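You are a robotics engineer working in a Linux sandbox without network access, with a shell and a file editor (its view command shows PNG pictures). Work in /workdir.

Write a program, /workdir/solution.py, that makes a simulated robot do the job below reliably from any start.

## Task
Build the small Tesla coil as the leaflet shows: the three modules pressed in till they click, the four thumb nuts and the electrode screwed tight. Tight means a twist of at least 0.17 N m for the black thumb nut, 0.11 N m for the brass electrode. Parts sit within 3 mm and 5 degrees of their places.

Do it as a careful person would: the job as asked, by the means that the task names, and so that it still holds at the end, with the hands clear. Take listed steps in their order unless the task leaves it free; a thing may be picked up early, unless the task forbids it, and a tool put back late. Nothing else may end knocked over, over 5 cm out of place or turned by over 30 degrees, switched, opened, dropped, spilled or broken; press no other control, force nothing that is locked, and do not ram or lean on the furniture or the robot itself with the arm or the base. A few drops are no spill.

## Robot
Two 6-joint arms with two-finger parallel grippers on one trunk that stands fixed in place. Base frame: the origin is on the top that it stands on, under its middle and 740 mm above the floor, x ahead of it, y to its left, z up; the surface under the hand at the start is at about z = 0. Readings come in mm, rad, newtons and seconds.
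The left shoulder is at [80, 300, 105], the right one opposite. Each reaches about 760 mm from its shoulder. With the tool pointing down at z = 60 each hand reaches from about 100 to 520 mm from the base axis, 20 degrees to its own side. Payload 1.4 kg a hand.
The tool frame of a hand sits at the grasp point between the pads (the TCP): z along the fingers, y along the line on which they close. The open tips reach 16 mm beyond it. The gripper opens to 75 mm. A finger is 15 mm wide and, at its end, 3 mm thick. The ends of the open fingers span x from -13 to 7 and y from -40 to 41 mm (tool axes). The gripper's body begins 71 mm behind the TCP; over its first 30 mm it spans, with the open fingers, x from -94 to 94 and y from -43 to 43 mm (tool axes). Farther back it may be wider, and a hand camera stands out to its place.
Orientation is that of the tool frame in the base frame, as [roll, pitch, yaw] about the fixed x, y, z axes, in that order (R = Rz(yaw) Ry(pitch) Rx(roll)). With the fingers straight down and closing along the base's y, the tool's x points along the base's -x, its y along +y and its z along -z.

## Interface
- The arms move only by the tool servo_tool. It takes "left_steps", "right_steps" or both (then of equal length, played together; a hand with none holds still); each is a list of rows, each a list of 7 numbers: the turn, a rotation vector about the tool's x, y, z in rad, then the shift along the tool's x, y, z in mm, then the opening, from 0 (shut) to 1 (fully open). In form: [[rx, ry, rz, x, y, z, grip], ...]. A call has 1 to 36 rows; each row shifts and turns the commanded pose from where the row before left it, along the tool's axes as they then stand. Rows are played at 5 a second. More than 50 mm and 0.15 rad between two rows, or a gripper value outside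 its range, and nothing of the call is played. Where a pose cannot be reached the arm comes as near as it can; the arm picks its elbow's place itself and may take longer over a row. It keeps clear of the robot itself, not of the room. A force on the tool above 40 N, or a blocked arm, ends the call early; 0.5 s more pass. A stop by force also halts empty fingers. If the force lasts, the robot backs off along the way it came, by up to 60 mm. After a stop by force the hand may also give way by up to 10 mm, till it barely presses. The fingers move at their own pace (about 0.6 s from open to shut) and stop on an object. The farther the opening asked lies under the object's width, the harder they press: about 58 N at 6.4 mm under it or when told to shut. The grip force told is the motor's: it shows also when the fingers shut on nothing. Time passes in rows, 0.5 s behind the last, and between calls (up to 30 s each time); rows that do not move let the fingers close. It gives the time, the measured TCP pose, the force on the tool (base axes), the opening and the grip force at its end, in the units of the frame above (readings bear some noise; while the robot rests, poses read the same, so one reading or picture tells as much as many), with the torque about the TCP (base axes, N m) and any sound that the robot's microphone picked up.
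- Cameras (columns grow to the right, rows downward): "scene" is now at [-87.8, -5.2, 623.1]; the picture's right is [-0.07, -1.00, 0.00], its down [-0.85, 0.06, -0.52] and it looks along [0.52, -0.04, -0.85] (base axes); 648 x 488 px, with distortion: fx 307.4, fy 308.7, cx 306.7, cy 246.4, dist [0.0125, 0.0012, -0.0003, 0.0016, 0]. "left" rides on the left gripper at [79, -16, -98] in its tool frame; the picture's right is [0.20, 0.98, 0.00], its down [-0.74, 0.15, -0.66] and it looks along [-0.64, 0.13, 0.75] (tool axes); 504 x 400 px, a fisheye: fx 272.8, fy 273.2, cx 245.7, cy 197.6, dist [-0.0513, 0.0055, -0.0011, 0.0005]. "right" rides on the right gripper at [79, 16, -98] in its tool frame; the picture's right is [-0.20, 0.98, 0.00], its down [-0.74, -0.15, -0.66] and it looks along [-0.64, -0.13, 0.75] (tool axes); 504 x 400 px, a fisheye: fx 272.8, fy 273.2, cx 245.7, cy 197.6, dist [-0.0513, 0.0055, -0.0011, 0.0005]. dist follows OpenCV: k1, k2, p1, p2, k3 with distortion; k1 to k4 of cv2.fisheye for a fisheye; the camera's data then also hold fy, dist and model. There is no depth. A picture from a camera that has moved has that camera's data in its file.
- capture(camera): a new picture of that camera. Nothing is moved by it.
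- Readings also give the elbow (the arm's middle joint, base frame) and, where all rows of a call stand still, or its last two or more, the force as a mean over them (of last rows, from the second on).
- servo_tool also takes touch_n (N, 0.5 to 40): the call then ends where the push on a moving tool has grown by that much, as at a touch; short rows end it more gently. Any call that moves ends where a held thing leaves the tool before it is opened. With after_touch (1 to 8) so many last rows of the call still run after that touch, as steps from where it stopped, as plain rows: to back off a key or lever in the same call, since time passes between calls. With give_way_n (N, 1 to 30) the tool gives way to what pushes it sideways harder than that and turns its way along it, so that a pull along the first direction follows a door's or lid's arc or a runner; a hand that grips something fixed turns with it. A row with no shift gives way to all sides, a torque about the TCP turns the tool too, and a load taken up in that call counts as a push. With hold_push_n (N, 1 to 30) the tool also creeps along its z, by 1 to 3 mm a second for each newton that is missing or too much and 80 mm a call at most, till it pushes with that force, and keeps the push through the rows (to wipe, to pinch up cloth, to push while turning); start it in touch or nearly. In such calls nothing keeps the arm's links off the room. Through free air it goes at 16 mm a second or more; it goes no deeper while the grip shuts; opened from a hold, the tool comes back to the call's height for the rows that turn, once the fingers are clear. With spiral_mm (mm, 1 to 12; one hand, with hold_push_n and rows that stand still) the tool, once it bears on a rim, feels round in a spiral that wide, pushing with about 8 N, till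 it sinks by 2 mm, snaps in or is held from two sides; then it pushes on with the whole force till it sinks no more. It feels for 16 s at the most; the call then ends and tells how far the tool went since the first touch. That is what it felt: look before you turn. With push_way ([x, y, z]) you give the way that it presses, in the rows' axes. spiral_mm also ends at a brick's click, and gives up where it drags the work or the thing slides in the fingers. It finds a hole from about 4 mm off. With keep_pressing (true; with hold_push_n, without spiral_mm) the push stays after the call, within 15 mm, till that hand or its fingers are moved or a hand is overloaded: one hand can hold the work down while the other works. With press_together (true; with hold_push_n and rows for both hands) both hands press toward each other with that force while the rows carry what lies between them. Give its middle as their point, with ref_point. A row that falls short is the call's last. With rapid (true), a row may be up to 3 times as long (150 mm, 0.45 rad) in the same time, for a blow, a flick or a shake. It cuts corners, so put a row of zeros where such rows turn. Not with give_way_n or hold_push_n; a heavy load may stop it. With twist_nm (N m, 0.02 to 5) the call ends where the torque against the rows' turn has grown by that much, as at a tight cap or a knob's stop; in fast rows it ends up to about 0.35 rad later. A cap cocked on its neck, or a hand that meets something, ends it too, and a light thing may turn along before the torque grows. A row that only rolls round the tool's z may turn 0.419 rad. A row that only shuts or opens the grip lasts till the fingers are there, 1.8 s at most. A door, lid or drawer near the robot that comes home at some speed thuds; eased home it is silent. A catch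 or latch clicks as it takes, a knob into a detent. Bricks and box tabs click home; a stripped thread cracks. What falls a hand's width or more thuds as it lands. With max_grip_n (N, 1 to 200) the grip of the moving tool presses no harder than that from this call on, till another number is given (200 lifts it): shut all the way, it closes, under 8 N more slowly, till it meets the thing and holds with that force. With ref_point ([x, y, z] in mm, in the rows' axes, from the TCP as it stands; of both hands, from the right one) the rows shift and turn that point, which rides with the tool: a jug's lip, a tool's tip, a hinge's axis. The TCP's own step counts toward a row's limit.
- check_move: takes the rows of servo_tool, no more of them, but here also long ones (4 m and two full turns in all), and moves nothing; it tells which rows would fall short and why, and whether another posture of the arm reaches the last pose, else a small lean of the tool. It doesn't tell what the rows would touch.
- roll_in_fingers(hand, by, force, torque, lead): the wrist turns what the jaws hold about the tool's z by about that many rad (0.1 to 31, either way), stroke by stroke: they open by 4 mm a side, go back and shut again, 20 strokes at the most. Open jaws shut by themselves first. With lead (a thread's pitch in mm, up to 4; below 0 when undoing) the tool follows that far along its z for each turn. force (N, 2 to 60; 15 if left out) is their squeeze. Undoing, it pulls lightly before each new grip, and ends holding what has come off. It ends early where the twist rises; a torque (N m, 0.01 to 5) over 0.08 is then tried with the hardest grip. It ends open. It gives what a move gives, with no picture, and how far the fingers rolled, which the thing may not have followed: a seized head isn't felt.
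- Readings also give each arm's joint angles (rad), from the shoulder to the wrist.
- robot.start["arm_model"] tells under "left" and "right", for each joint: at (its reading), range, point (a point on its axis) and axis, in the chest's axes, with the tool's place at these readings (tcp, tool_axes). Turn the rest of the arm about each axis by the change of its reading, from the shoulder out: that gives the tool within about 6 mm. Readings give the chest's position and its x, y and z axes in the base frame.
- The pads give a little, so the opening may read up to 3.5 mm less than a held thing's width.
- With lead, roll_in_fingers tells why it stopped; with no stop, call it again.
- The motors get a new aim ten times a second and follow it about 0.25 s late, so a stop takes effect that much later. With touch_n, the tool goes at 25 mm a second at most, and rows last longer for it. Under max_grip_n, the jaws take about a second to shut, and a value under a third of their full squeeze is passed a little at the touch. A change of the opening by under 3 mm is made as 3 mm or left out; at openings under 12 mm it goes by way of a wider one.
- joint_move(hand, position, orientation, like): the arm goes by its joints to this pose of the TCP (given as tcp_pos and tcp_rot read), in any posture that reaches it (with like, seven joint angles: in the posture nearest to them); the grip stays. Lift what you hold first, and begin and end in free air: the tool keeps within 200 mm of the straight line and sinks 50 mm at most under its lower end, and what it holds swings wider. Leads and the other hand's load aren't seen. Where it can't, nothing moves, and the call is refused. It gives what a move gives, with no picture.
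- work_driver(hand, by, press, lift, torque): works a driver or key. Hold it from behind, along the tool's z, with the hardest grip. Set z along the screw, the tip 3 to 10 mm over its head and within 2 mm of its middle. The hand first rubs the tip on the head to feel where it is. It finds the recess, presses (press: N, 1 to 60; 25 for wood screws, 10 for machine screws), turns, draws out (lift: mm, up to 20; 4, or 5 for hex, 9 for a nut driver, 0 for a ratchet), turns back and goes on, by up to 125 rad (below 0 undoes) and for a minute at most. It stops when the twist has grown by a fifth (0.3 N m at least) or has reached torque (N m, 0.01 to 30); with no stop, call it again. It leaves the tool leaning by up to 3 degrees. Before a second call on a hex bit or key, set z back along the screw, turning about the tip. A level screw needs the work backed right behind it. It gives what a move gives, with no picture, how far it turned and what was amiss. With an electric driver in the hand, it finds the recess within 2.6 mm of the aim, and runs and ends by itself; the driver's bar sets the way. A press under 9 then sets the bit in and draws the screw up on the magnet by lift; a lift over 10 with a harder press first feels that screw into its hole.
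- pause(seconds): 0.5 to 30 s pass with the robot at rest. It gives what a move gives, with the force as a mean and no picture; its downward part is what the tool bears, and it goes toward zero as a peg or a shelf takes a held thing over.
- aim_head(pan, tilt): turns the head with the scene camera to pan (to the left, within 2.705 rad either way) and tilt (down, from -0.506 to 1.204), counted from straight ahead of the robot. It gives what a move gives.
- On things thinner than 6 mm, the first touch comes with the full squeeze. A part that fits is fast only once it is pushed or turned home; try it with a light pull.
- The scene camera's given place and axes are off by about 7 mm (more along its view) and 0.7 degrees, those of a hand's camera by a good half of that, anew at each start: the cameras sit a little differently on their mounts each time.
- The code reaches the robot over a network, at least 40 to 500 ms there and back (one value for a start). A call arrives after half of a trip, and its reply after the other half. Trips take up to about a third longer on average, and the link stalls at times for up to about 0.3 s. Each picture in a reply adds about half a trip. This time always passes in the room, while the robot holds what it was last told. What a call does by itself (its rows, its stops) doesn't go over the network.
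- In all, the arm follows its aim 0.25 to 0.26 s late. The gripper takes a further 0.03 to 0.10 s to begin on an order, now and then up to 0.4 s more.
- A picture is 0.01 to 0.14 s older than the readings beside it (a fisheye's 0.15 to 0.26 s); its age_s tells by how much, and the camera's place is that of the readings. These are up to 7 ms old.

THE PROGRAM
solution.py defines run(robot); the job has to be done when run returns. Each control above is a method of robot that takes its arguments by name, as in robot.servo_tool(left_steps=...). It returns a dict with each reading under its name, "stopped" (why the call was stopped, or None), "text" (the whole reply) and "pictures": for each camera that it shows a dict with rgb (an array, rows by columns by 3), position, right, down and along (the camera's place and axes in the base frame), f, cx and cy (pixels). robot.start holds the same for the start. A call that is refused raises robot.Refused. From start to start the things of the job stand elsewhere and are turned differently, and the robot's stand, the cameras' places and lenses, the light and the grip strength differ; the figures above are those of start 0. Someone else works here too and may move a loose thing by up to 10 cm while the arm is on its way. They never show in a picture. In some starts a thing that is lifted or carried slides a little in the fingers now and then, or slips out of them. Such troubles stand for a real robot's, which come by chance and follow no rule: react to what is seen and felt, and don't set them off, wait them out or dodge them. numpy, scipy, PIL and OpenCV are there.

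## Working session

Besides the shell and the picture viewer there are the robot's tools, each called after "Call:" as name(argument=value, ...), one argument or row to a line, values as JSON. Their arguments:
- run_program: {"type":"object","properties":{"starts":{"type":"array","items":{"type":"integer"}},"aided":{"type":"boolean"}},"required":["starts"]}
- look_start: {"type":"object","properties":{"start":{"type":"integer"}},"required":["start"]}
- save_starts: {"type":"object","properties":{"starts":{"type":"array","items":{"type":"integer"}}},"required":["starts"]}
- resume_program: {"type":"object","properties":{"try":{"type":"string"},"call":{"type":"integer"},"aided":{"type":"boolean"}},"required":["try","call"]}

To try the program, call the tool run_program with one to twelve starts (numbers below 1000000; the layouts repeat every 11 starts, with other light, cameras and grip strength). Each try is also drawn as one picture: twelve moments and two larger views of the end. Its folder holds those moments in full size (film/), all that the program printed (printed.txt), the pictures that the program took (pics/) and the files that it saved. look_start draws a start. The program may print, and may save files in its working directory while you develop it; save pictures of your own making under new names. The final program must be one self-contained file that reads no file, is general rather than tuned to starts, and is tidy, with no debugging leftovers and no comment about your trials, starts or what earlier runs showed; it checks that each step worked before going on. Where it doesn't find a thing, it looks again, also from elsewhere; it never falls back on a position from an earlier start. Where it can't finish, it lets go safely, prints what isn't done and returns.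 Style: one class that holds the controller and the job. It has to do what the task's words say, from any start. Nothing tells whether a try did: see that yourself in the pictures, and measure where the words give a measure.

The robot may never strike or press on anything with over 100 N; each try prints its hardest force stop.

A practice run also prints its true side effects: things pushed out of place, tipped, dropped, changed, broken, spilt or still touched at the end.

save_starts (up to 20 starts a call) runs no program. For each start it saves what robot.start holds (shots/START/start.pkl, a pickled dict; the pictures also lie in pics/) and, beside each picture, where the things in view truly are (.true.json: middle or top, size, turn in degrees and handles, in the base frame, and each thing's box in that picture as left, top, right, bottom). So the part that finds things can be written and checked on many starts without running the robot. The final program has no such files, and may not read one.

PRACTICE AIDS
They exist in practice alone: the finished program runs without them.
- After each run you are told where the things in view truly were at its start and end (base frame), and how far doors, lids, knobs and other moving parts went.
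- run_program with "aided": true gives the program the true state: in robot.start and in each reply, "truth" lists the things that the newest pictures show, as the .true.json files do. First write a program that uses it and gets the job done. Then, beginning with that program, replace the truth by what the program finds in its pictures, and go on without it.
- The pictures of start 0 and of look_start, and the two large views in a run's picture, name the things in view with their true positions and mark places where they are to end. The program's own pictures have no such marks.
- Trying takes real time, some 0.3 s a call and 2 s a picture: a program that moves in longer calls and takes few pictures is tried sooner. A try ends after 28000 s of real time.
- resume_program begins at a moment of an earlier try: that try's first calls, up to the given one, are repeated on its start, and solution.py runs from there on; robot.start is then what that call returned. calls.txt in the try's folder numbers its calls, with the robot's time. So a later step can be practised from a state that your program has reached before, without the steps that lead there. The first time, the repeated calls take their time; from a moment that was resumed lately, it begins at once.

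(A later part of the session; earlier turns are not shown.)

```bash
cd /workdir; grep -c heard runs/027_start1/log.txt; grep heard runs/027_start1/log.txt | head -3 | cut -c1-250; grep "TRUE" runs/027_start1/log.txt | awk 'NR>14 && (NR<24 || NR%150==0)' | cut -c1-200; grep "twist_nm': 0.22" runs/027_start1/log.txt | head -6 | cut -c1-330; du -sh runs; df -h /workdir | tail -1; ls runs/027_start1 | head -20
```

```text
0
#311 t580 TRUE est [-0.3 0.2 2.9] [([252.0, -180.0, 231.0], -34.0, 0), ([252.0, -181.0, 206.0], -25.0, 0), ([252.0, -180.0, 145.0], -97.0, 0)]
#316 t587 TRUE est [-0.3 0.3 2.6] [([252.0, -180.0, 231.0], -116.0, 0), ([252.0, -181.0, 206.0], -25.0, 0), ([252.0, -180.0, 145.0], -97.0, 0)]
#321 t593 TRUE est [-0.3 0.3 2.5] [([252.0, -180.0, 230.0], 161.0, 0), ([252.0, -181.0, 206.0], -25.0, 0), ([252.0, -180.0, 145.0], -97.0, 0)]
#326 t600 TRUE est [-0.3 0.4 2.2] [([252.0, -180.0, 230.0], 78.0, 0), ([252.0, -181.0, 206.0], -25.0, 0), ([252.0, -180.0, 145.0], -97.0, 0)]
#331 t606 TRUE est [-0.2 0.3 2.0] [([252.0, -180.0, 230.0], -4.0, 0), ([252.0, -181.0, 206.0], -25.0, 0), ([252.0, -181.0, 145.0], -97.0, 0)]
#336 t613 TRUE est [-0.2 0.4 1.8] [([252.0, -180.0, 230.0], -86.0, 0), ([252.0, -181.0, 206.0], -25.0, 0), ([252.0, -181.0, 145.0], -97.0, 0)]
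#341 t620 TRUE est [-0.1 0.3 1.5] [([252.0, -180.0, 229.0], -167.0, 0), ([252.0, -181.0, 206.0], -25.0, 0), ([252.0, -180.0, 145.0], -97.0, 0)]
#346 t626 TRUE est [-0.2 0.4 1.5] [([252.0, -180.0, 229.0], -169.0, 0), ([251.0, -181.0, 206.0], -26.0, 0), ([252.0, -180.0, 145.0], -98.0, 0)]
#350 t630 TRUE est [-0.2 0.5 1.6] [([252.0, -180.0, 229.0], -170.0, 0), ([251.0, -181.0, 206.0], -26.0, 0), ([252.0, -180.0, 145.0], -98.0, 0)]
#865 t1158 TRUE est [-0.5 0.1 0.6] [([248.0, -182.0, 230.0], 168.0, 2), ([248.0, -182.0, 207.0], -37.0, 2), ([250.0, -181.0, 146.0], -103.0, 2)]
#1475 t1801 TRUE est [-1.6 0.0 0.9] [([247.0, -182.0, 230.0], 156.0, 2), ([247.0, -182.0, 207.0], -43.0, 2), ([250.0, -180.0, 146.0], -105.0, 2)]
#2092 t2443 TRUE est [0.3 0.0 0.7] [([248.0, -181.0, 230.0], 149.0, 1), ([248.0, -181.0, 207.0], -46.0, 1), ([250.0, -180.0, 146.0], -105.0, 1)]
#2707 t3078 TRUE est [0.1 1.1 1.0] [([249.0, -181.0, 230.0], 142.0, 1), ([249.0, -181.0, 206.0], -49.0, 1), ([251.0, -180.0, 146.0], -106.0, 1)]
#3346 t3750 TRUE est [-2.3 -0.2 1.1] [([248.0, -182.0, 230.0], 139.0, 2), ([247.0, -183.0, 207.0], -50.0, 2), ([250.0, -181.0, 146.0], -105.0, 2)]
#3998 t4433 TRUE est [-2.4 -0.7 1.1] [([246.0, -183.0, 230.0], 135.0, 3), ([246.0, -183.0, 207.0], -52.0, 3), ([249.0, -181.0, 146.0], -106.0, 3)]
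#4629 t5102 TRUE est [-4.2 -0.6 1.4] [([246.0, -183.0, 230.0], 132.0, 3), ([246.0, -183.0, 207.0], -53.0, 3), ([249.0, -181.0, 146.0], -106.0, 3)]
#5252 t5754 TRUE est [-3.9 -0.3 1.4] [([245.0, -183.0, 230.0], 129.0, 3), ([245.0, -183.0, 207.0], -55.0, 3), ([249.0, -181.0, 146.0], -106.0, 3)]
#5885 t6426 TRUE est [-3.7 0.3 1.2] [([244.0, -183.0, 230.0], 128.0, 3), ([245.0, -183.0, 207.0], -55.0, 3), ([248.0, -181.0, 146.0], -106.0, 3)]
#348 t629 servo r 24 {'rapid': True, 'twist_nm': 0.22} d [-0.6 -0.1 -0.2][0.3 -0.3 -0.7] miss [2.9 -1.8 0.2] F [-2 1 0] M [0.03 -0.03 -0.07] w 16.4 g 51.8 {'stopped': 'stopped in row 3 (right hand): the torque grew by the amount asked; the commanded pose is now the measured one'}
#352 t633 servo r 24 {'rapid': True, 'twist_nm': 0.22} d [0.6 -0.6 -0.1][-0.2 0.3 -0.8] miss [3.1 -1.8 0.1] F [0 1 0] M [0.03 0.07 0.00] w 16.4 g 51.8 {'stopped': 'stopped in row 3 (right hand): the torque grew by the amount asked; the commanded pose is now the measured one'}
#356 t637 servo r 24 {'rapid': True, 'twist_nm': 0.22} d [-0.4 -0.3 0.0][0.1 -0.1 -0.6] miss [2.6 -1.7 0.3] F [0 1 0] M [0.01 0.05 -0.03] w 16.4 g 51.8 {'stopped': 'stopped in row 3 (right hand): the torque grew by the amount asked; the commanded pose is now the measured one'}
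#360 t641 servo r 24 {'rapid': True, 'twist_nm': 0.22} d [-0.6 -0.1 0.0][0.1 -0.1 -0.6] miss [2.1 -1.9 0.4] F [-2 -1 -0] M [-0.02 -0.01 -0.05] w 16.4 g 51.4 {'stopped': 'stopped in row 3 (right hand): the torque grew by the amount asked; the commanded pose is now the measured one'}
#364 t645 servo r 24 {'rapid': True, 'twist_nm': 0.22} d [0.5 -0.6 -0.3][-0.0 0.3 -0.6] miss [2.6 -2.3 -0.0] F [0 1 1] M [-0.03 -0.05 -0.04] w 16.4 g 52.0 {'stopped': 'stopped in row 3 (right hand): the torque grew by the amount asked; the commanded pose is now the measured one'}
#368 t649 servo r 24 {'rapid': True, 'twist_nm': 0.22} d [-0.5 0.3 0.1][-0.0 -0.2 -0.4] miss [2.3 -1.9 0.4] F [-1 1 0] M [-0.01 0.03 -0.07] w 16.4 g 51.8 {'stopped': 'stopped in row 3 (right hand): the torque grew by the amount asked; the commanded pose is now the measured one'}
3.5G	runs
/dev/vda        252G  5.0G   77G   7% /
calls.txt
film
film.png
log.txt
looks
pics
printed.txt
solution.py
```

```bash
cd /workdir; cat dev/src/a_vis.py
```

```text
"""Builds the small Tesla coil of the leaflet with two soft arms.

Every thing is a model of blocks and tubes whose edges are fitted to the pictures. One Kalman filter holds the
poses of the things, of the cameras and the errors of the arms' readings. Lengths are in mm, angles in rad.
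"""
from collections import namedtuple
from functools import cache, lru_cache
from itertools import groupby, islice, product, takewhile
from types import SimpleNamespace

import cv2
import numpy as np
from scipy.spatial.transform import Rotation

# ---------------------------------------------------------------- frames


def frame(position=(0, 0, 0), turn=(0, 0, 0)):
    """A 4 x 4 pose from a position and a rotation vector."""
    pose = np.eye(4)
    pose[:3, :3] = cv2.Rodrigues(np.array(turn, float))[0]
    pose[:3, 3] = position
    return pose


def flat(x, y, z=0.0, yaw=0.0):
    return frame((x, y, z), (0, 0, yaw))


def inverse(pose):
    out = np.eye(4)
    out[:3, :3] = pose[:3, :3].T
    out[:3, 3] = -out[:3, :3] @ pose[:3, 3]
    return out


def carry(pose, points):
    return np.asarray(points, float) @ pose[:3, :3].T + pose[:3, 3]


def carry_many(poses, points):
    return points @ np.swapaxes(poses[..., :3, :3], -1, -2) + poses[..., None, :3, 3]


def turn_of(pose):
    return Rotation.from_matrix(pose[:3, :3]).as_rotvec()


def yaw_of(pose):
    return np.arctan2(pose[1, 0] - pose[0, 1], pose[0, 0] + pose[1, 1])


def nudge(pose, step, about=None):
    """The pose shifted by step[:3] and turned by step[3:] about a point (its origin), in outer axes."""
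    about = pose[:3, 3] if about is None else about
    return frame(about + step[:3], step[3:]) @ frame(-about) @ pose


def gap(pose, origin):
    """The step by which nudge takes origin to pose."""
    return np.r_[pose[:3, 3] - origin[:3, 3], turn_of(pose @ inverse(origin))]


def span(step):
    """The size of a step, with a turn counted by how far it moves a point 150 mm away."""
    return np.linalg.norm(step * (1, 1, 1, 150, 150, 150))


def raised(pose, height):
    return flat(0, 0, height) @ pose


def thinned(legs):
    """The poses of some legs of a way in one list, without those that lie close to the last."""
    poses = []
    for leg in legs:
        for pose in leg[:-1]:
            if not poses or span(gap(pose, poses[-1]) * (1, 1, 1, 2, 2, 2)) > 20:
                poses.append(pose)
        poses.append(leg[-1])
    return poses


def cross_matrix(v):
    return np.array([(0, -v[2], v[1]), (v[2], 0, -v[0]), (-v[1], v[0], 0)])


def wrap(angle):
    return (angle + np.pi) % (2 * np.pi) - np.pi


def unit(vectors):
    return vectors / (np.linalg.norm(vectors, axis=-1, keepdims=True) + 1e-12)


# ---------------------------------------------------------------- solids

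Block = namedtuple("Block", "corners colour")
Tube = namedtuple("Tube", "x y z0 z1 radius bore colour")
Ring = namedtuple("Ring", Tube._fields)  # the torus that fills such a tube
BLOCK_FACES = np.array([(0, 3, 2, 1), (4, 5, 6, 7), (0, 1, 5, 4), (1, 2, 6, 5), (2, 3, 7, 6), (3, 0, 4, 7)])
BLOCK_EDGES = np.array([(k + s, (k + 1) % 4 + s) for s in (0, 4) for k in range(4)] + [(k, k + 4) for k in range(4)])
TABLE, WALL = np.array((100.0, 132.0, 113.0)), np.array((225.0, 222.0, 220.0))
WORK_AREA = np.array([(-40, -700), (680, 700)])
UNSEEN = (np.nan,) * 3  # the colour of a solid that hides things but gives no edges


def wedge(z0, low, z1, high, colour):
    """A block between two level rectangles, each (x0, x1, y0, y1)."""
    corners = [(r[i], r[j], z) for z, r in ((z0, low), (z1, high)) for i, j in ((0, 2), (1, 2), (1, 3), (0, 3))]
    return Block(np.array(corners, float), colour)


def box(x, y, z0, z1, length, width, colour):
    rect = (x - length / 2, x + length / 2, y - width / 2, y + width / 2)
    return wedge(z0, rect, z1, rect, colour)


def placed(solid, pose):
    """A solid of an upright body, in the frame in which that body has this pose."""
    if isinstance(solid, Block):
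        return solid._replace(corners=carry(pose, solid.corners))
    x, y, z = carry(pose, (solid.x, solid.y, 0))
    return solid._replace(x=x, y=y, z0=solid.z0 + z, z1=solid.z1 + z)


def shape(*solids, pitch=0.0):
    """Packs blocks and tubes for ray casting; pitch is that of a pattern which repeats along x."""
    blocks = [s for s in solids if isinstance(s, Block)]
    tubes, rings = ([s for s in solids if isinstance(s, sort)] for sort in (Tube, Ring))
    corners = np.array([b.corners for b in blocks]).reshape(-1, 8, 3)
    quads = corners[:, BLOCK_FACES]
    normals = unit(np.cross(quads[:, :, 2] - quads[:, :, 0], quads[:, :, 3] - quads[:, :, 1]))
    sizes = np.array([t[:6] for t in tubes + rings], float).reshape(-1, 6)
    ends = [corners.reshape(-1, 3)] + [[(x - r, y - r, z0), (x + r, y + r, z1)] for x, y, z0, z1, r, _ in sizes]
    low, high = np.vstack(ends).min(0), np.vstack(ends).max(0)
    return SimpleNamespace(corners=corners, normals=normals, offsets=(normals * quads.mean(2)).sum(-1), rounds=sizes,
                           tubes=sizes[:len(tubes)], rings=sizes[len(tubes):],
                           colours=np.array([s.colour for s in blocks + tubes + rings], float), low=low, high=high,
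                           middle=(low + high) / 2, reach=np.linalg.norm(high - low) / 2 + 1, cloud=None, pitch=pitch,
                           solids=solids)


def distance_to(body, points):
    """About how far points in the body's frame lie outside it (below 0: inside)."""
    parts = []
    if len(body.corners):
        parts.append((points @ body.normals.reshape(-1, 3).T - body.offsets.ravel()).reshape(len(points), -1, 6).max(2))
    if len(body.rounds):
        x, y, z0, z1, radius, bore = body.rounds.T
        out = np.hypot(points[:, :1] - x, points[:, 1:2] - y)
        height = np.maximum(z0 - points[:, 2:], points[:, 2:] - z1)
        parts.append(np.maximum(np.maximum(out - radius, np.where(bore > 0, bore - out, -np.inf)), height))
    return np.hstack(parts).min(1)


def distance_between(first, first_pose, second, second_pose, enough=30.0):
    """About how far apart two bodies are; anything over enough is told as enough."""
    least = enough
    relative = inverse(first_pose) @ second_pose
    if np.linalg.norm(carry(relative, second.middle) - first.middle) > first.reach + second.reach + enough:
        return least
    for solid, other, pose in ((first, second, relative), (second, first, inverse(relative))):
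        if other.cloud is None:
            other.cloud = outline(other, np.array((500.0, 0, 0)), max(3.0, other.reach / 16))[0]
        points = carry(pose, other.cloud)
        points = points[((points > solid.low - least) & (points < solid.high + least)).all(1)]
        if len(points):
            least = min(least, distance_to(solid, points).min())
    return least


def cast_shape(body, eye, rays):
    """For rays from the eye (in the body's frame): distance to the body, the solid that is met and its normal."""
    count = np.arange(len(rays))
    distances, normals = [], []
    if len(body.corners):
        slope = np.einsum("nk,bfk->nbf", rays, body.normals) + 1e-12
        times = (body.offsets - body.normals @ eye) / slope
        entries = np.where(slope < 0, times, -np.inf)
        entry, leave = entries.max(2), np.where(slope > 0, times, np.inf).min(2)
        distances.append(np.where((entry < leave) & (entry > 0), entry, np.inf))
        normals.append(body.normals[np.arange(len(body.corners)), entries.argmax(2)])
    if len(body.tubes):
        x, y, z0, z1, radius, bore = body.tubes.T
        ex, ey = eye[0] - x, eye[1] - y
        dx, dy, dz = rays[:, :1], rays[:, 1:2], rays[:, 2:] + 1e-12
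        level = dx * dx + dy * dy + 1e-12
        nearest = -(ex * dx + ey * dy) / level
        miss = ex * ex + ey * ey - nearest * nearest * level
        outer = np.sqrt(np.maximum(radius * radius - miss, 0) / level)
        inner = np.sqrt(np.maximum(bore * bore - miss, 0) / level)
        cap_in = np.minimum((z0 - eye[2]) / dz, (z1 - eye[2]) / dz)
        cap_out = np.maximum((z0 - eye[2]) / dz, (z1 - eye[2]) / dz)
        entry, leave = np.maximum(nearest - outer, cap_in), np.minimum(nearest + outer, cap_out)
        in_bore = np.abs(entry - nearest) < inner
        entry = np.where(in_bore, nearest + inner, entry)
        distances.append(np.where((entry < leave) & (entry > 0), entry, np.inf))
        on_cap = entry == cap_in
        wall = unit(np.stack([ex + entry * dx, ey + entry * dy, 0 * entry], -1)) * np.where(in_bore, -1, 1)[..., None]
        normals.append(np.where(on_cap[..., None], -np.sign(dz)[..., None] * np.array((0, 0, 1)), wall))
    for x, y, z0, z1, radius, bore in body.rings:
        start = eye - (x, y, (z0 + z1) / 2)
        far = np.full((len(rays), 1), max(np.linalg.norm(start) - radius, 0))
        for _ in range(30):
            points = start + far * rays
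            out = points - (radius + bore) / 2 * unit(points * (1, 1, 0))
            left = np.linalg.norm(out, axis=1, keepdims=True) - (z1 - z0) / 2 + 0.1
            far = np.minimum(far + left, 1e4)
        distances.append(np.where(left < 0.05, far, np.inf))
        normals.append(unit(out)[:, None])
    distances, normals = np.hstack(distances), np.hstack(normals)
    first = distances.argmin(1)
    return distances[count, first], first, normals[count, first]


def cast(scene, eye, rays):
    """Distance, shaded colour and owner (-1: none) of what the rays meet in a list of (shape, pose)."""
    distance, owner = np.full(len(rays), np.inf), np.full(len(rays), -1)
    ground = eye[:2] + rays[:, :2] * eye[2] / np.maximum(-rays[:, 2:], 1e-3)
    colour = np.where(((ground > WORK_AREA[0] - 60) & (ground < WORK_AREA[1] + 60)).all(1, keepdims=True), TABLE, WALL)
    for index, (body, pose) in enumerate(scene):
        toward = carry(pose, body.middle) - eye
        near = np.flatnonzero(toward @ toward - np.maximum(rays @ toward, 0) ** 2 < body.reach ** 2)
        if len(near):
            far, solid, normal = cast_shape(body, carry(inverse(pose), eye), rays[near] @ pose[:3, :3])
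            hit = far < distance[near]
            light = 0.6 + 0.4 * np.maximum(normal[hit] @ pose[2, :3], 0)
            distance[near[hit]], owner[near[hit]] = far[hit], index
            colour[near[hit]] = body.colours[solid[hit]] * light[:, None]
    return distance, colour, owner


def outline(body, eye, spacing):
    """Points and tangents along a body's edges and silhouettes, in its own frame."""
    points, tangents = [], []
    lines = [pair for corners in body.corners for pair in corners[BLOCK_EDGES]]
    for x, y, z0, z1, radius, bore in body.tubes:
        for r in (radius, bore):
            angle = np.linspace(0, 2 * np.pi, int(6.28 * r / spacing) + 8, endpoint=False)
            for z in (z0, z1) if r else ():
                points.append(np.c_[x + r * np.cos(angle), y + r * np.sin(angle), z + 0 * angle])
                tangents.append(np.c_[-np.sin(angle), np.cos(angle), 0 * angle])
        away = np.hypot(eye[0] - x, eye[1] - y)
        for side in (-1, 1) if away > radius else ():
            angle = np.arctan2(eye[1] - y, eye[0] - x) + side * np.arccos(radius / away)
            lines.append(np.array([(x + radius * np.cos(angle), y + radius * np.sin(angle), z) for z in (z0, z1)]))
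    for (x, y, z0, z1, radius, bore), side in product(body.rings, (-1, 1)):
        angle = np.linspace(0, 2 * np.pi, int(6.28 * radius / spacing), endpoint=False)
        outward, thick = np.c_[np.cos(angle), np.sin(angle), 0 * angle], (z1 - z0) / 2
        core = (x, y, z0 + thick) + (radius - thick) * outward
        out, up = ((eye - core) * outward).sum(1), eye[2] - core[:, 2]
        graze = (np.arctan2(up, out) + side * np.arccos(thick / np.maximum(np.hypot(out, up), thick)))[:, None]
        points.append(core + thick * (np.cos(graze) * outward + np.sin(graze) * (0, 0, 1)))
        tangents.append(unit(np.gradient(points[-1], axis=0)))
    for start, end in lines:
        count = int(np.linalg.norm(end - start) / spacing - 0.13)
        if count:
            points.append(start + (end - start) * ((np.arange(count) + 1) / (count + 1))[:, None])
            tangents.append(np.tile(unit(end - start), (count, 1)))
    return np.vstack(points), np.vstack(tangents)


# ---------------------------------------------------------------- pictures


def make_view(picture):
    """A picture with its lens and told pose; the colours are balanced on the table's green."""
    rgb = picture["rgb"].astype(np.float32)
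    red, green, blue = cv2.split(cv2.blur(rgb, (5, 5)))
    table = (green > 1.2 * red) & (green > 1.08 * blue) & (green > 45)
    if table.sum() > 3000:
        rgb *= np.clip(TABLE / np.median(rgb[table], axis=0), 0.6, 2.4).astype(np.float32)
    pose = np.eye(4)
    pose[:3, :3] = Rotation.from_matrix(np.array([picture[k] for k in ("right", "down", "along")]).T).as_matrix()
    pose[:3, 3] = picture["position"]
    return SimpleNamespace(rgb=rgb, pose=pose, focal=np.array([picture["f"], picture["fy"]]), slopes={},
                           centre=np.array([picture["cx"], picture["cy"]]), dist=np.array(picture["dist"]),
                           fisheye=picture["model"] == "fisheye")


def project(view, points):
    """Pixels of points given in the camera's frame."""
    x, y, z = np.moveaxis(points, -1, 0)
    k = view.dist
    if view.fisheye:
        radius = np.hypot(x, y) + 1e-12
        angle = np.minimum(np.arctan2(radius, z), 1.5)
        a = angle * angle
        scale = angle * (1 + a * (k[0] + a * (k[1] + a * (k[2] + a * k[3])))) / radius
        u, v = x * scale, y * scale
    else:
        x, y = x / np.maximum(z, 1), y / np.maximum(z, 1)
        a = x * x + y * y
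        scale = 1 + a * (k[0] + a * (k[1] + a * k[4]))
        u = x * scale + 2 * k[2] * x * y + k[3] * (a + 2 * x * x)
        v = y * scale + k[2] * (a + 2 * y * y) + 2 * k[3] * x * y
    return np.stack([u, v], -1) * view.focal + view.centre


def sight_lines(view, pixels):
    """Unit rays through pixels, in the camera's frame."""
    plain = (np.array(pixels, float).reshape(-1, 1, 2) - view.centre) / view.focal
    undistort = cv2.fisheye.undistortPoints if view.fisheye else cv2.undistortPoints
    plain = undistort(plain, np.eye(3), view.dist).reshape(-1, 2)
    return unit(np.c_[plain, np.ones(len(plain))])


def in_picture(view, pixels, margin=3):
    height, width = view.rgb.shape[:2]
    inside = ((pixels >= margin) & (pixels < (width - 1 - margin, height - 1 - margin))).all(-1)
    if view.fisheye:
        inside &= np.linalg.norm((pixels - view.centre) / view.focal, axis=-1) < 0.97
    return inside


def read_at(image, pixels):
    grid = pixels.reshape(-1, pixels.shape[-2], 2).astype(np.float32)
    image = np.atleast_3d(image)
    values = [cv2.remap(image[..., k:k + 4], grid, None, cv2.INTER_LINEAR) for k in range(0, image.shape[2], 4)]
    return np.dstack(values).reshape(*pixels.shape[:-1], -1)


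def contrast(step, level):
    """A colour step against the local level, with a change of hue counting more than one of brightness."""
    relative = 150 * step / (level + 25)
    return 1.6 * (relative - 0.6 * relative.mean(-1, keepdims=True))


def slopes(view, blur):
    """Colour gradients along the picture's columns and rows, scaled so that a step reads about its height."""
    if blur not in view.slopes:
        smooth, level = (cv2.GaussianBlur(view.rgb, (0, 0), sigma) for sigma in (blur, blur + 2.5))
        gain = 2.5 * np.hypot(blur, 1.1) / 8
        view.slopes[blur] = [contrast(cv2.Sobel(smooth, -1, dx, 1 - dx, scale=gain), level) for dx in (1, 0)]
    return view.slopes[blur]


def visible_edges(view, camera, scene, index, sparse=1.0):
    """The edge points of scene[index] that the camera should see, with the colour step across each."""
    body, pose = scene[index]
    eye = camera[:3, 3]
    pixel = np.linalg.norm(carry(pose, body.middle) - eye) / view.focal[0]
    points, tangents = outline(body, carry(inverse(pose), eye), sparse * np.clip(body.reach / 14, 1.5 * pixel, 4 * pixel))
    keep = in_picture(view, project(view, carry(inverse(camera) @ pose, points)))
    points, tangents = points[keep], tangents[keep]
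    sight = carry(pose, points) - eye
    distance = np.linalg.norm(sight, axis=1)
    rays = unit(sight)
    across = np.cross(tangents @ pose[:3, :3].T, rays)
    keep = (cast(scene, eye, rays)[0] > distance - 0.4) & (np.linalg.norm(across, axis=1) > 0.25)
    points, distance, rays, across = points[keep], distance[keep], rays[keep], unit(across[keep])
    sides = [cast(scene, eye, unit(rays + across * reach / view.focal[0])) for reach in (0.9, -0.9, 3.0, -3.0)]
    step = contrast(sides[0][1] - sides[1][1], (sides[0][1] + sides[1][1]) / 2)
    keep = np.linalg.norm(step, axis=1) > 22
    for far, colour, owner in sides:
        keep &= ((owner == index) | (far > distance - 6)) & np.isfinite(colour[:, 0])
    narrow = np.maximum(*[np.linalg.norm(sides[k][1] - sides[k + 2][1], axis=1) for k in (0, 1)]) > 22
    shading = np.linalg.norm(unit(sides[0][1]) - unit(sides[1][1]), axis=1) < 1e-6
    return SimpleNamespace(points=points[keep], across=across[keep] @ pose[:3, :3], step=step[keep],
                           trust=np.where(shading, 0.3, np.where(narrow, 0.4, 1.0))[keep])


def edge_pixels(view, edges, poses):
    """Pixels and picture normals of the edge points for one or many poses of the body in the camera's frame."""
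    points = carry_many(poses, edges.points)
    pixels = project(view, points)
    across = edges.across @ np.swapaxes(poses[..., :3, :3], -1, -2)
    along = project(view, points + 0.01 * np.cross(across, unit(points))) - pixels
    return pixels, unit(along[..., ::-1] * (-1, 1))


def edge_match(view, edges, pixels, normals, blur):
    """From 0 to 1 for each edge point: how well the picture shows the expected colour step there."""
    by_x, by_y = (read_at(image, pixels) for image in slopes(view, blur))
    seen = ((by_x * normals[..., :1] + by_y * normals[..., 1:]) * unit(edges.step)).sum(-1)
    whole = np.sqrt((by_x * by_x + by_y * by_y).sum(-1))
    size = np.linalg.norm(edges.step, axis=1)
    match = np.maximum(seen / (whole + 2), 0) ** 3 * np.tanh(whole / (0.3 * size + 8))
    return match * in_picture(view, pixels, 1)


def find_edges(view, edges, pose, reach):
    """Seeks each edge along its normal; gives the pixels found, the normals and a weight for each."""
    pixels, normals = edge_pixels(view, edges, pose)
    offsets = np.arange(-reach - 1, reach + 1.01, 0.5)
    probes = pixels[:, None] + offsets[:, None] * normals[:, None]
    by_x, by_y = (read_at(image, probes) for image in slopes(view, 0.6))
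    normal, colour = normals[:, None], unit(edges.step)[:, None]
    seen = np.maximum(((by_x * normal[..., :1] + by_y * normal[..., 1:]) * colour).sum(-1), 0)
    whole = np.sqrt((by_x * by_x + by_y * by_y).sum(-1))
    left, middle, right = seen[:, :-2], seen[:, 1:-1], seen[:, 2:]
    size = np.linalg.norm(edges.step, axis=1)[:, None]
    quality = (middle / (whole[:, 1:-1] + 2)) ** 2 * np.tanh(middle / (0.3 * size + 8))
    quality *= (middle >= left) & (middle > right)
    best = (quality * np.exp(-0.5 * (offsets[1:-1] / (0.7 * reach)) ** 2)).argmax(1)
    row = np.arange(len(best))
    left, middle, right = left[row, best], middle[row, best], right[row, best]
    offset = offsets[1:-1][best] + 0.25 * (right - left) / np.maximum(2 * middle - left - right, 1e-3)
    weight = quality[row, best] ** 2 * edges.trust
    return pixels + (offset * (weight > 0))[:, None] * normals, normals, weight


def nudged_many(pose, steps):
    """The pose nudged by each of many steps."""
    poses = np.tile(pose, (len(steps), 1, 1))
    poses[:, :3, :3] = Rotation.from_rotvec(steps[:, 3:]).as_matrix() @ pose[:3, :3]
    poses[:, :3, 3] += steps[:, :3]
    return poses


def fit_body(view, camera, scene, index, spread):
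    """Fits scene[index] to the picture, given the covariance of its pose as seen from the camera.

    Gives the step to the best pose, how well that matches (0 to 1), and the picture's evidence on the step as an
    information matrix and vector; or None if too little of the body is in sight.
    """
    body, origin = scene[index]
    to_camera, scene = inverse(camera), list(scene)
    values, axes = np.linalg.eigh(spread)
    root = axes * np.sqrt(np.maximum(values, 0))
    random, best = np.random.default_rng(0), np.zeros(6)

    def edges_at(draw, sparse=1.0):
        scene[index] = (body, nudge(origin, root @ draw))
        return visible_edges(view, camera, scene, index, sparse)

    edges = edges_at(best, 1.6)
    if len(edges.points) < 8:
        return None
    probes = edge_pixels(view, edges, to_camera @ nudged_many(origin, np.vstack([best, 0.1 * root.T])))
    swing = 10 * np.sqrt((((probes[0][1:] - probes[0][0]) * probes[1][0]).sum(-1) ** 2).sum(0).mean())
    size = body.reach * view.focal[0] / np.linalg.norm(carry(origin, body.middle) - camera[:3, 3])
    scale, count = 1.4, 900 if swing > 4 else 300
    while swing * scale > 0.9:
        draws = np.vstack([best, best + scale * random.normal(size=(count, 6))])
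        blur = float(np.clip(round(min(swing * scale / 3, size / 6)), 1, 4))
        match = edge_match(view, edges, *edge_pixels(view, edges, to_camera @ nudged_many(origin, draws @ root.T)), blur)
        best = draws[(match @ edges.trust / edges.trust.sum() - 0.002 * (draws ** 2).sum(1)).argmax()]
        scale, count, edges = scale / 2.5, 250, edges_at(best, 1.6)
        if len(edges.points) < 8:
            return None
    for reach in (2.5, 2.0, 1.5) if body.pitch else (2.5, 1.5):
        if reach == 2.0:
            shifts = np.outer((0, -1, 1), np.r_[body.pitch * scene[index][1][:3, 0], 0, 0, 0])
            draws = best + shifts @ np.linalg.pinv(root).T
            match = edge_match(view, edges, *edge_pixels(view, edges, to_camera @ nudged_many(origin, draws @ root.T)), 0.6)
            best = draws[(match @ edges.trust / edges.trust.sum() - 0.002 * (draws ** 2).sum(1)).argmax()]
        edges = edges_at(best)
        if len(edges.points) < 8:
            return None
        found, normals, weight = find_edges(view, edges, to_camera @ scene[index][1], reach)
        for _ in range(3):
            step = root @ best
            steps = step + np.vstack([np.zeros(6), 1e-4 * np.eye(6)])
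            misses = ((edge_pixels(view, edges, to_camera @ nudged_many(origin, steps))[0] - found) * normals).sum(-1)
            # The seventh unknown is the glow by which bright faces seem to spread over dark ones.
            slope = np.c_[((misses[1:] - misses[0]) / 1e-4).T, np.sign(edges.step.sum(1))]
            weighted = slope.T * weight / (1 + (misses[0] / (0.4 * reach)) ** 2) ** 2 / 0.8 ** 2
            matrix, vector = weighted @ slope, weighted @ (slope[:, :6] @ step - misses[0])
            glow = matrix[:6, 6] / (matrix[6, 6] + 1 / 0.2 ** 2)
            matrix, vector = matrix[:6, :6] - np.outer(glow, matrix[6, :6]), vector[:6] - glow * vector[6]
            best = np.linalg.solve(root.T @ matrix @ root + np.eye(6), root.T @ vector)
    match = edge_match(view, edges, *edge_pixels(view, edges, to_camera @ nudge(origin, root @ best)), 0.6)
    return SimpleNamespace(step=root @ best, match=match @ edges.trust / edges.trust.sum(), count=edges.trust.sum(),
                           strain=np.linalg.norm(best), matrix=matrix, vector=vector)


def clutter_of(view, camera, scene):
    """For each pixel: its tint, how far it shows something that is neither table nor in the scene, and 1 where
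    nothing of the scene stands."""
    height, width = view.rgb.shape[:2]
    pixels = np.stack(np.meshgrid(np.arange(0.5, width, 2), np.arange(0.5, height, 2)), -1)
    owner = cast(scene, camera[:3, 3], sight_lines(view, pixels) @ camera[:3, :3].T)[2].reshape(pixels.shape[:2])
    free = cv2.erode(cv2.resize(np.uint8(owner < 0), (width, height), interpolation=cv2.INTER_NEAREST), np.ones((3, 3)))
    free = free * in_picture(view, np.stack(np.meshgrid(np.arange(width), np.arange(height)), -1))
    return np.dstack([tint(view.rgb), free * (1 - greenness(view.rgb)), free]).astype(np.float32)


def cover(view, camera, clutter, body, pose, sigmas):
    """Shifts a body to where it covers clutter of its own colours best; gives how well (0 to 1) and the pose."""
    eye, random = camera[:3, 3], np.random.default_rng(0)
    margin = 6 * np.linalg.norm(pose[:3, 3] - eye) / view.focal[0] + body.reach / 10
    points = random.uniform(body.low - margin, body.high + margin, (320, 3))
    rays = unit(carry(pose, points) - eye)
    _, colours, owner = cast([(body, pose)], eye, rays)
    blurred = unit(rays + 1.6 / view.focal[0] * np.vstack([camera[:3, :2].T, -camera[:3, :2].T])[:, None])
    inside, around = owner == 0, (cast([(body, pose)], eye, blurred.reshape(-1, 3))[2].reshape(4, -1) < 0).all(0) & (owner < 0)
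    for scale, count in ((1, 90), (0.3, 40)):
        poses = nudged_many(pose, random.normal(size=(count, 6)) * sigmas * scale)
        seen = read_at(clutter, project(view, carry_many(inverse(camera) @ poses, points)))
        likeness = np.exp(-((seen[:, inside, :3] - tint(colours[inside])) ** 2).sum(-1) / (2 * 0.35 ** 2))
        covered = (likeness * seen[:, inside, 3]).sum(1) / np.maximum(seen[:, inside, 4].sum(1), 0.7 * inside.sum() + 1)
        score = covered * (1 - seen[:, around, 3].mean(1)) ** 1.5
        pose = poses[score.argmax()]
    return score.max(), pose


def greenness(colours):
    """From 0 to 1: how much colours look like the table's, in light or shade."""
    return np.exp(-((tint(colours) - tint(TABLE))[..., :2] ** 2).sum(-1) ** 2 / 0.17 ** 4)


def tint(colours):
    """Colours as two hue ratios and a lightly weighted brightness."""
    red, green, blue = np.moveaxis(np.log(np.maximum(colours, 0) + 14.0), -1, 0)
    return np.stack([np.tanh(red - green), np.tanh(blue - green), 0.1 * (red + green + blue)], -1)
```

```bash
cd /workdir; python3 - <<'E'
import os,glob,time
for run in ['027_start1','024_start1','019_start1','010_start1']:
    fs=sorted(glob.glob(f'runs/{run}/looks/*.pkl'))
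    ts=[(int(os.path.basename(f)[:4]),os.path.getmtime(f)) for f in fs]
    k=max(1,len(ts)//14)
    print(run,time.ctime(ts[0][1]),[(n,round(t-ts[0][1])) for n,t in ts[::k]],ts[-1][0],round(ts[-1][1]-ts[0][1]))
E
nproc; uptime; free -g; ps aux --sort=-%cpu | head -5 | cut -c1-200
```

```text
027_start1 Sun Dec 27 01:19:17 2026 [(252, 0), (689, 2126), (1113, 4077), (1539, 5878), (1976, 7801), (2403, 9748), (2834, 11752), (3288, 13875), (3744, 15920), (4194, 17862), (4633, 19849), (5070, 21686), (5513, 23627), (5952, 25744)] 6390 27963
024_start1 Sun Dec 27 01:05:23 2026 [(249, 0)] 249 0
019_start1 Sun Dec 27 00:32:32 2026 [(151, 0), (155, 6), (161, 23), (169, 42), (173, 50), (180, 65), (184, 71), (191, 102), (195, 108), (203, 125), (209, 135), (213, 142), (219, 152), (223, 159), (229, 168), (233, 175), (239, 184)] 239 184
010_start1 Sat Dec 26 23:26:44 2026 [(2, 0), (13, 38), (23, 65), (33, 88), (43, 116), (53, 138), (63, 184), (75, 253), (86, 275), (96, 338), (106, 359), (116, 404), (126, 428), (136, 503), (149, 588)] 149 588
2
 09:13:59 up 10:59,  0 users,  load average: 0.04, 0.04, 0.01
               total        used        free      shared  buff/cache   available
Mem:               3           0           3           0           0           3
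Swap:              0           0           0
USER       PID %CPU %MEM    VSZ   RSS TTY      STAT START   TIME COMMAND
root         1  0.2  0.3  65516 13512 ?        S<Ll Dec26   1:26 /process_api --firecracker-init --addr 0.0.0.0:2024 --max-ws-buffer-size 32768 --block-local-connections --log-vsock-port 5002 --contro
root      4465  0.1  0.0      0     0 ?        I    09:11   0:00 [kdamond.0]
root      4377  0.0  0.0      0     0 ?        I    06:47   0:01 [kworker/1:2-events]
```

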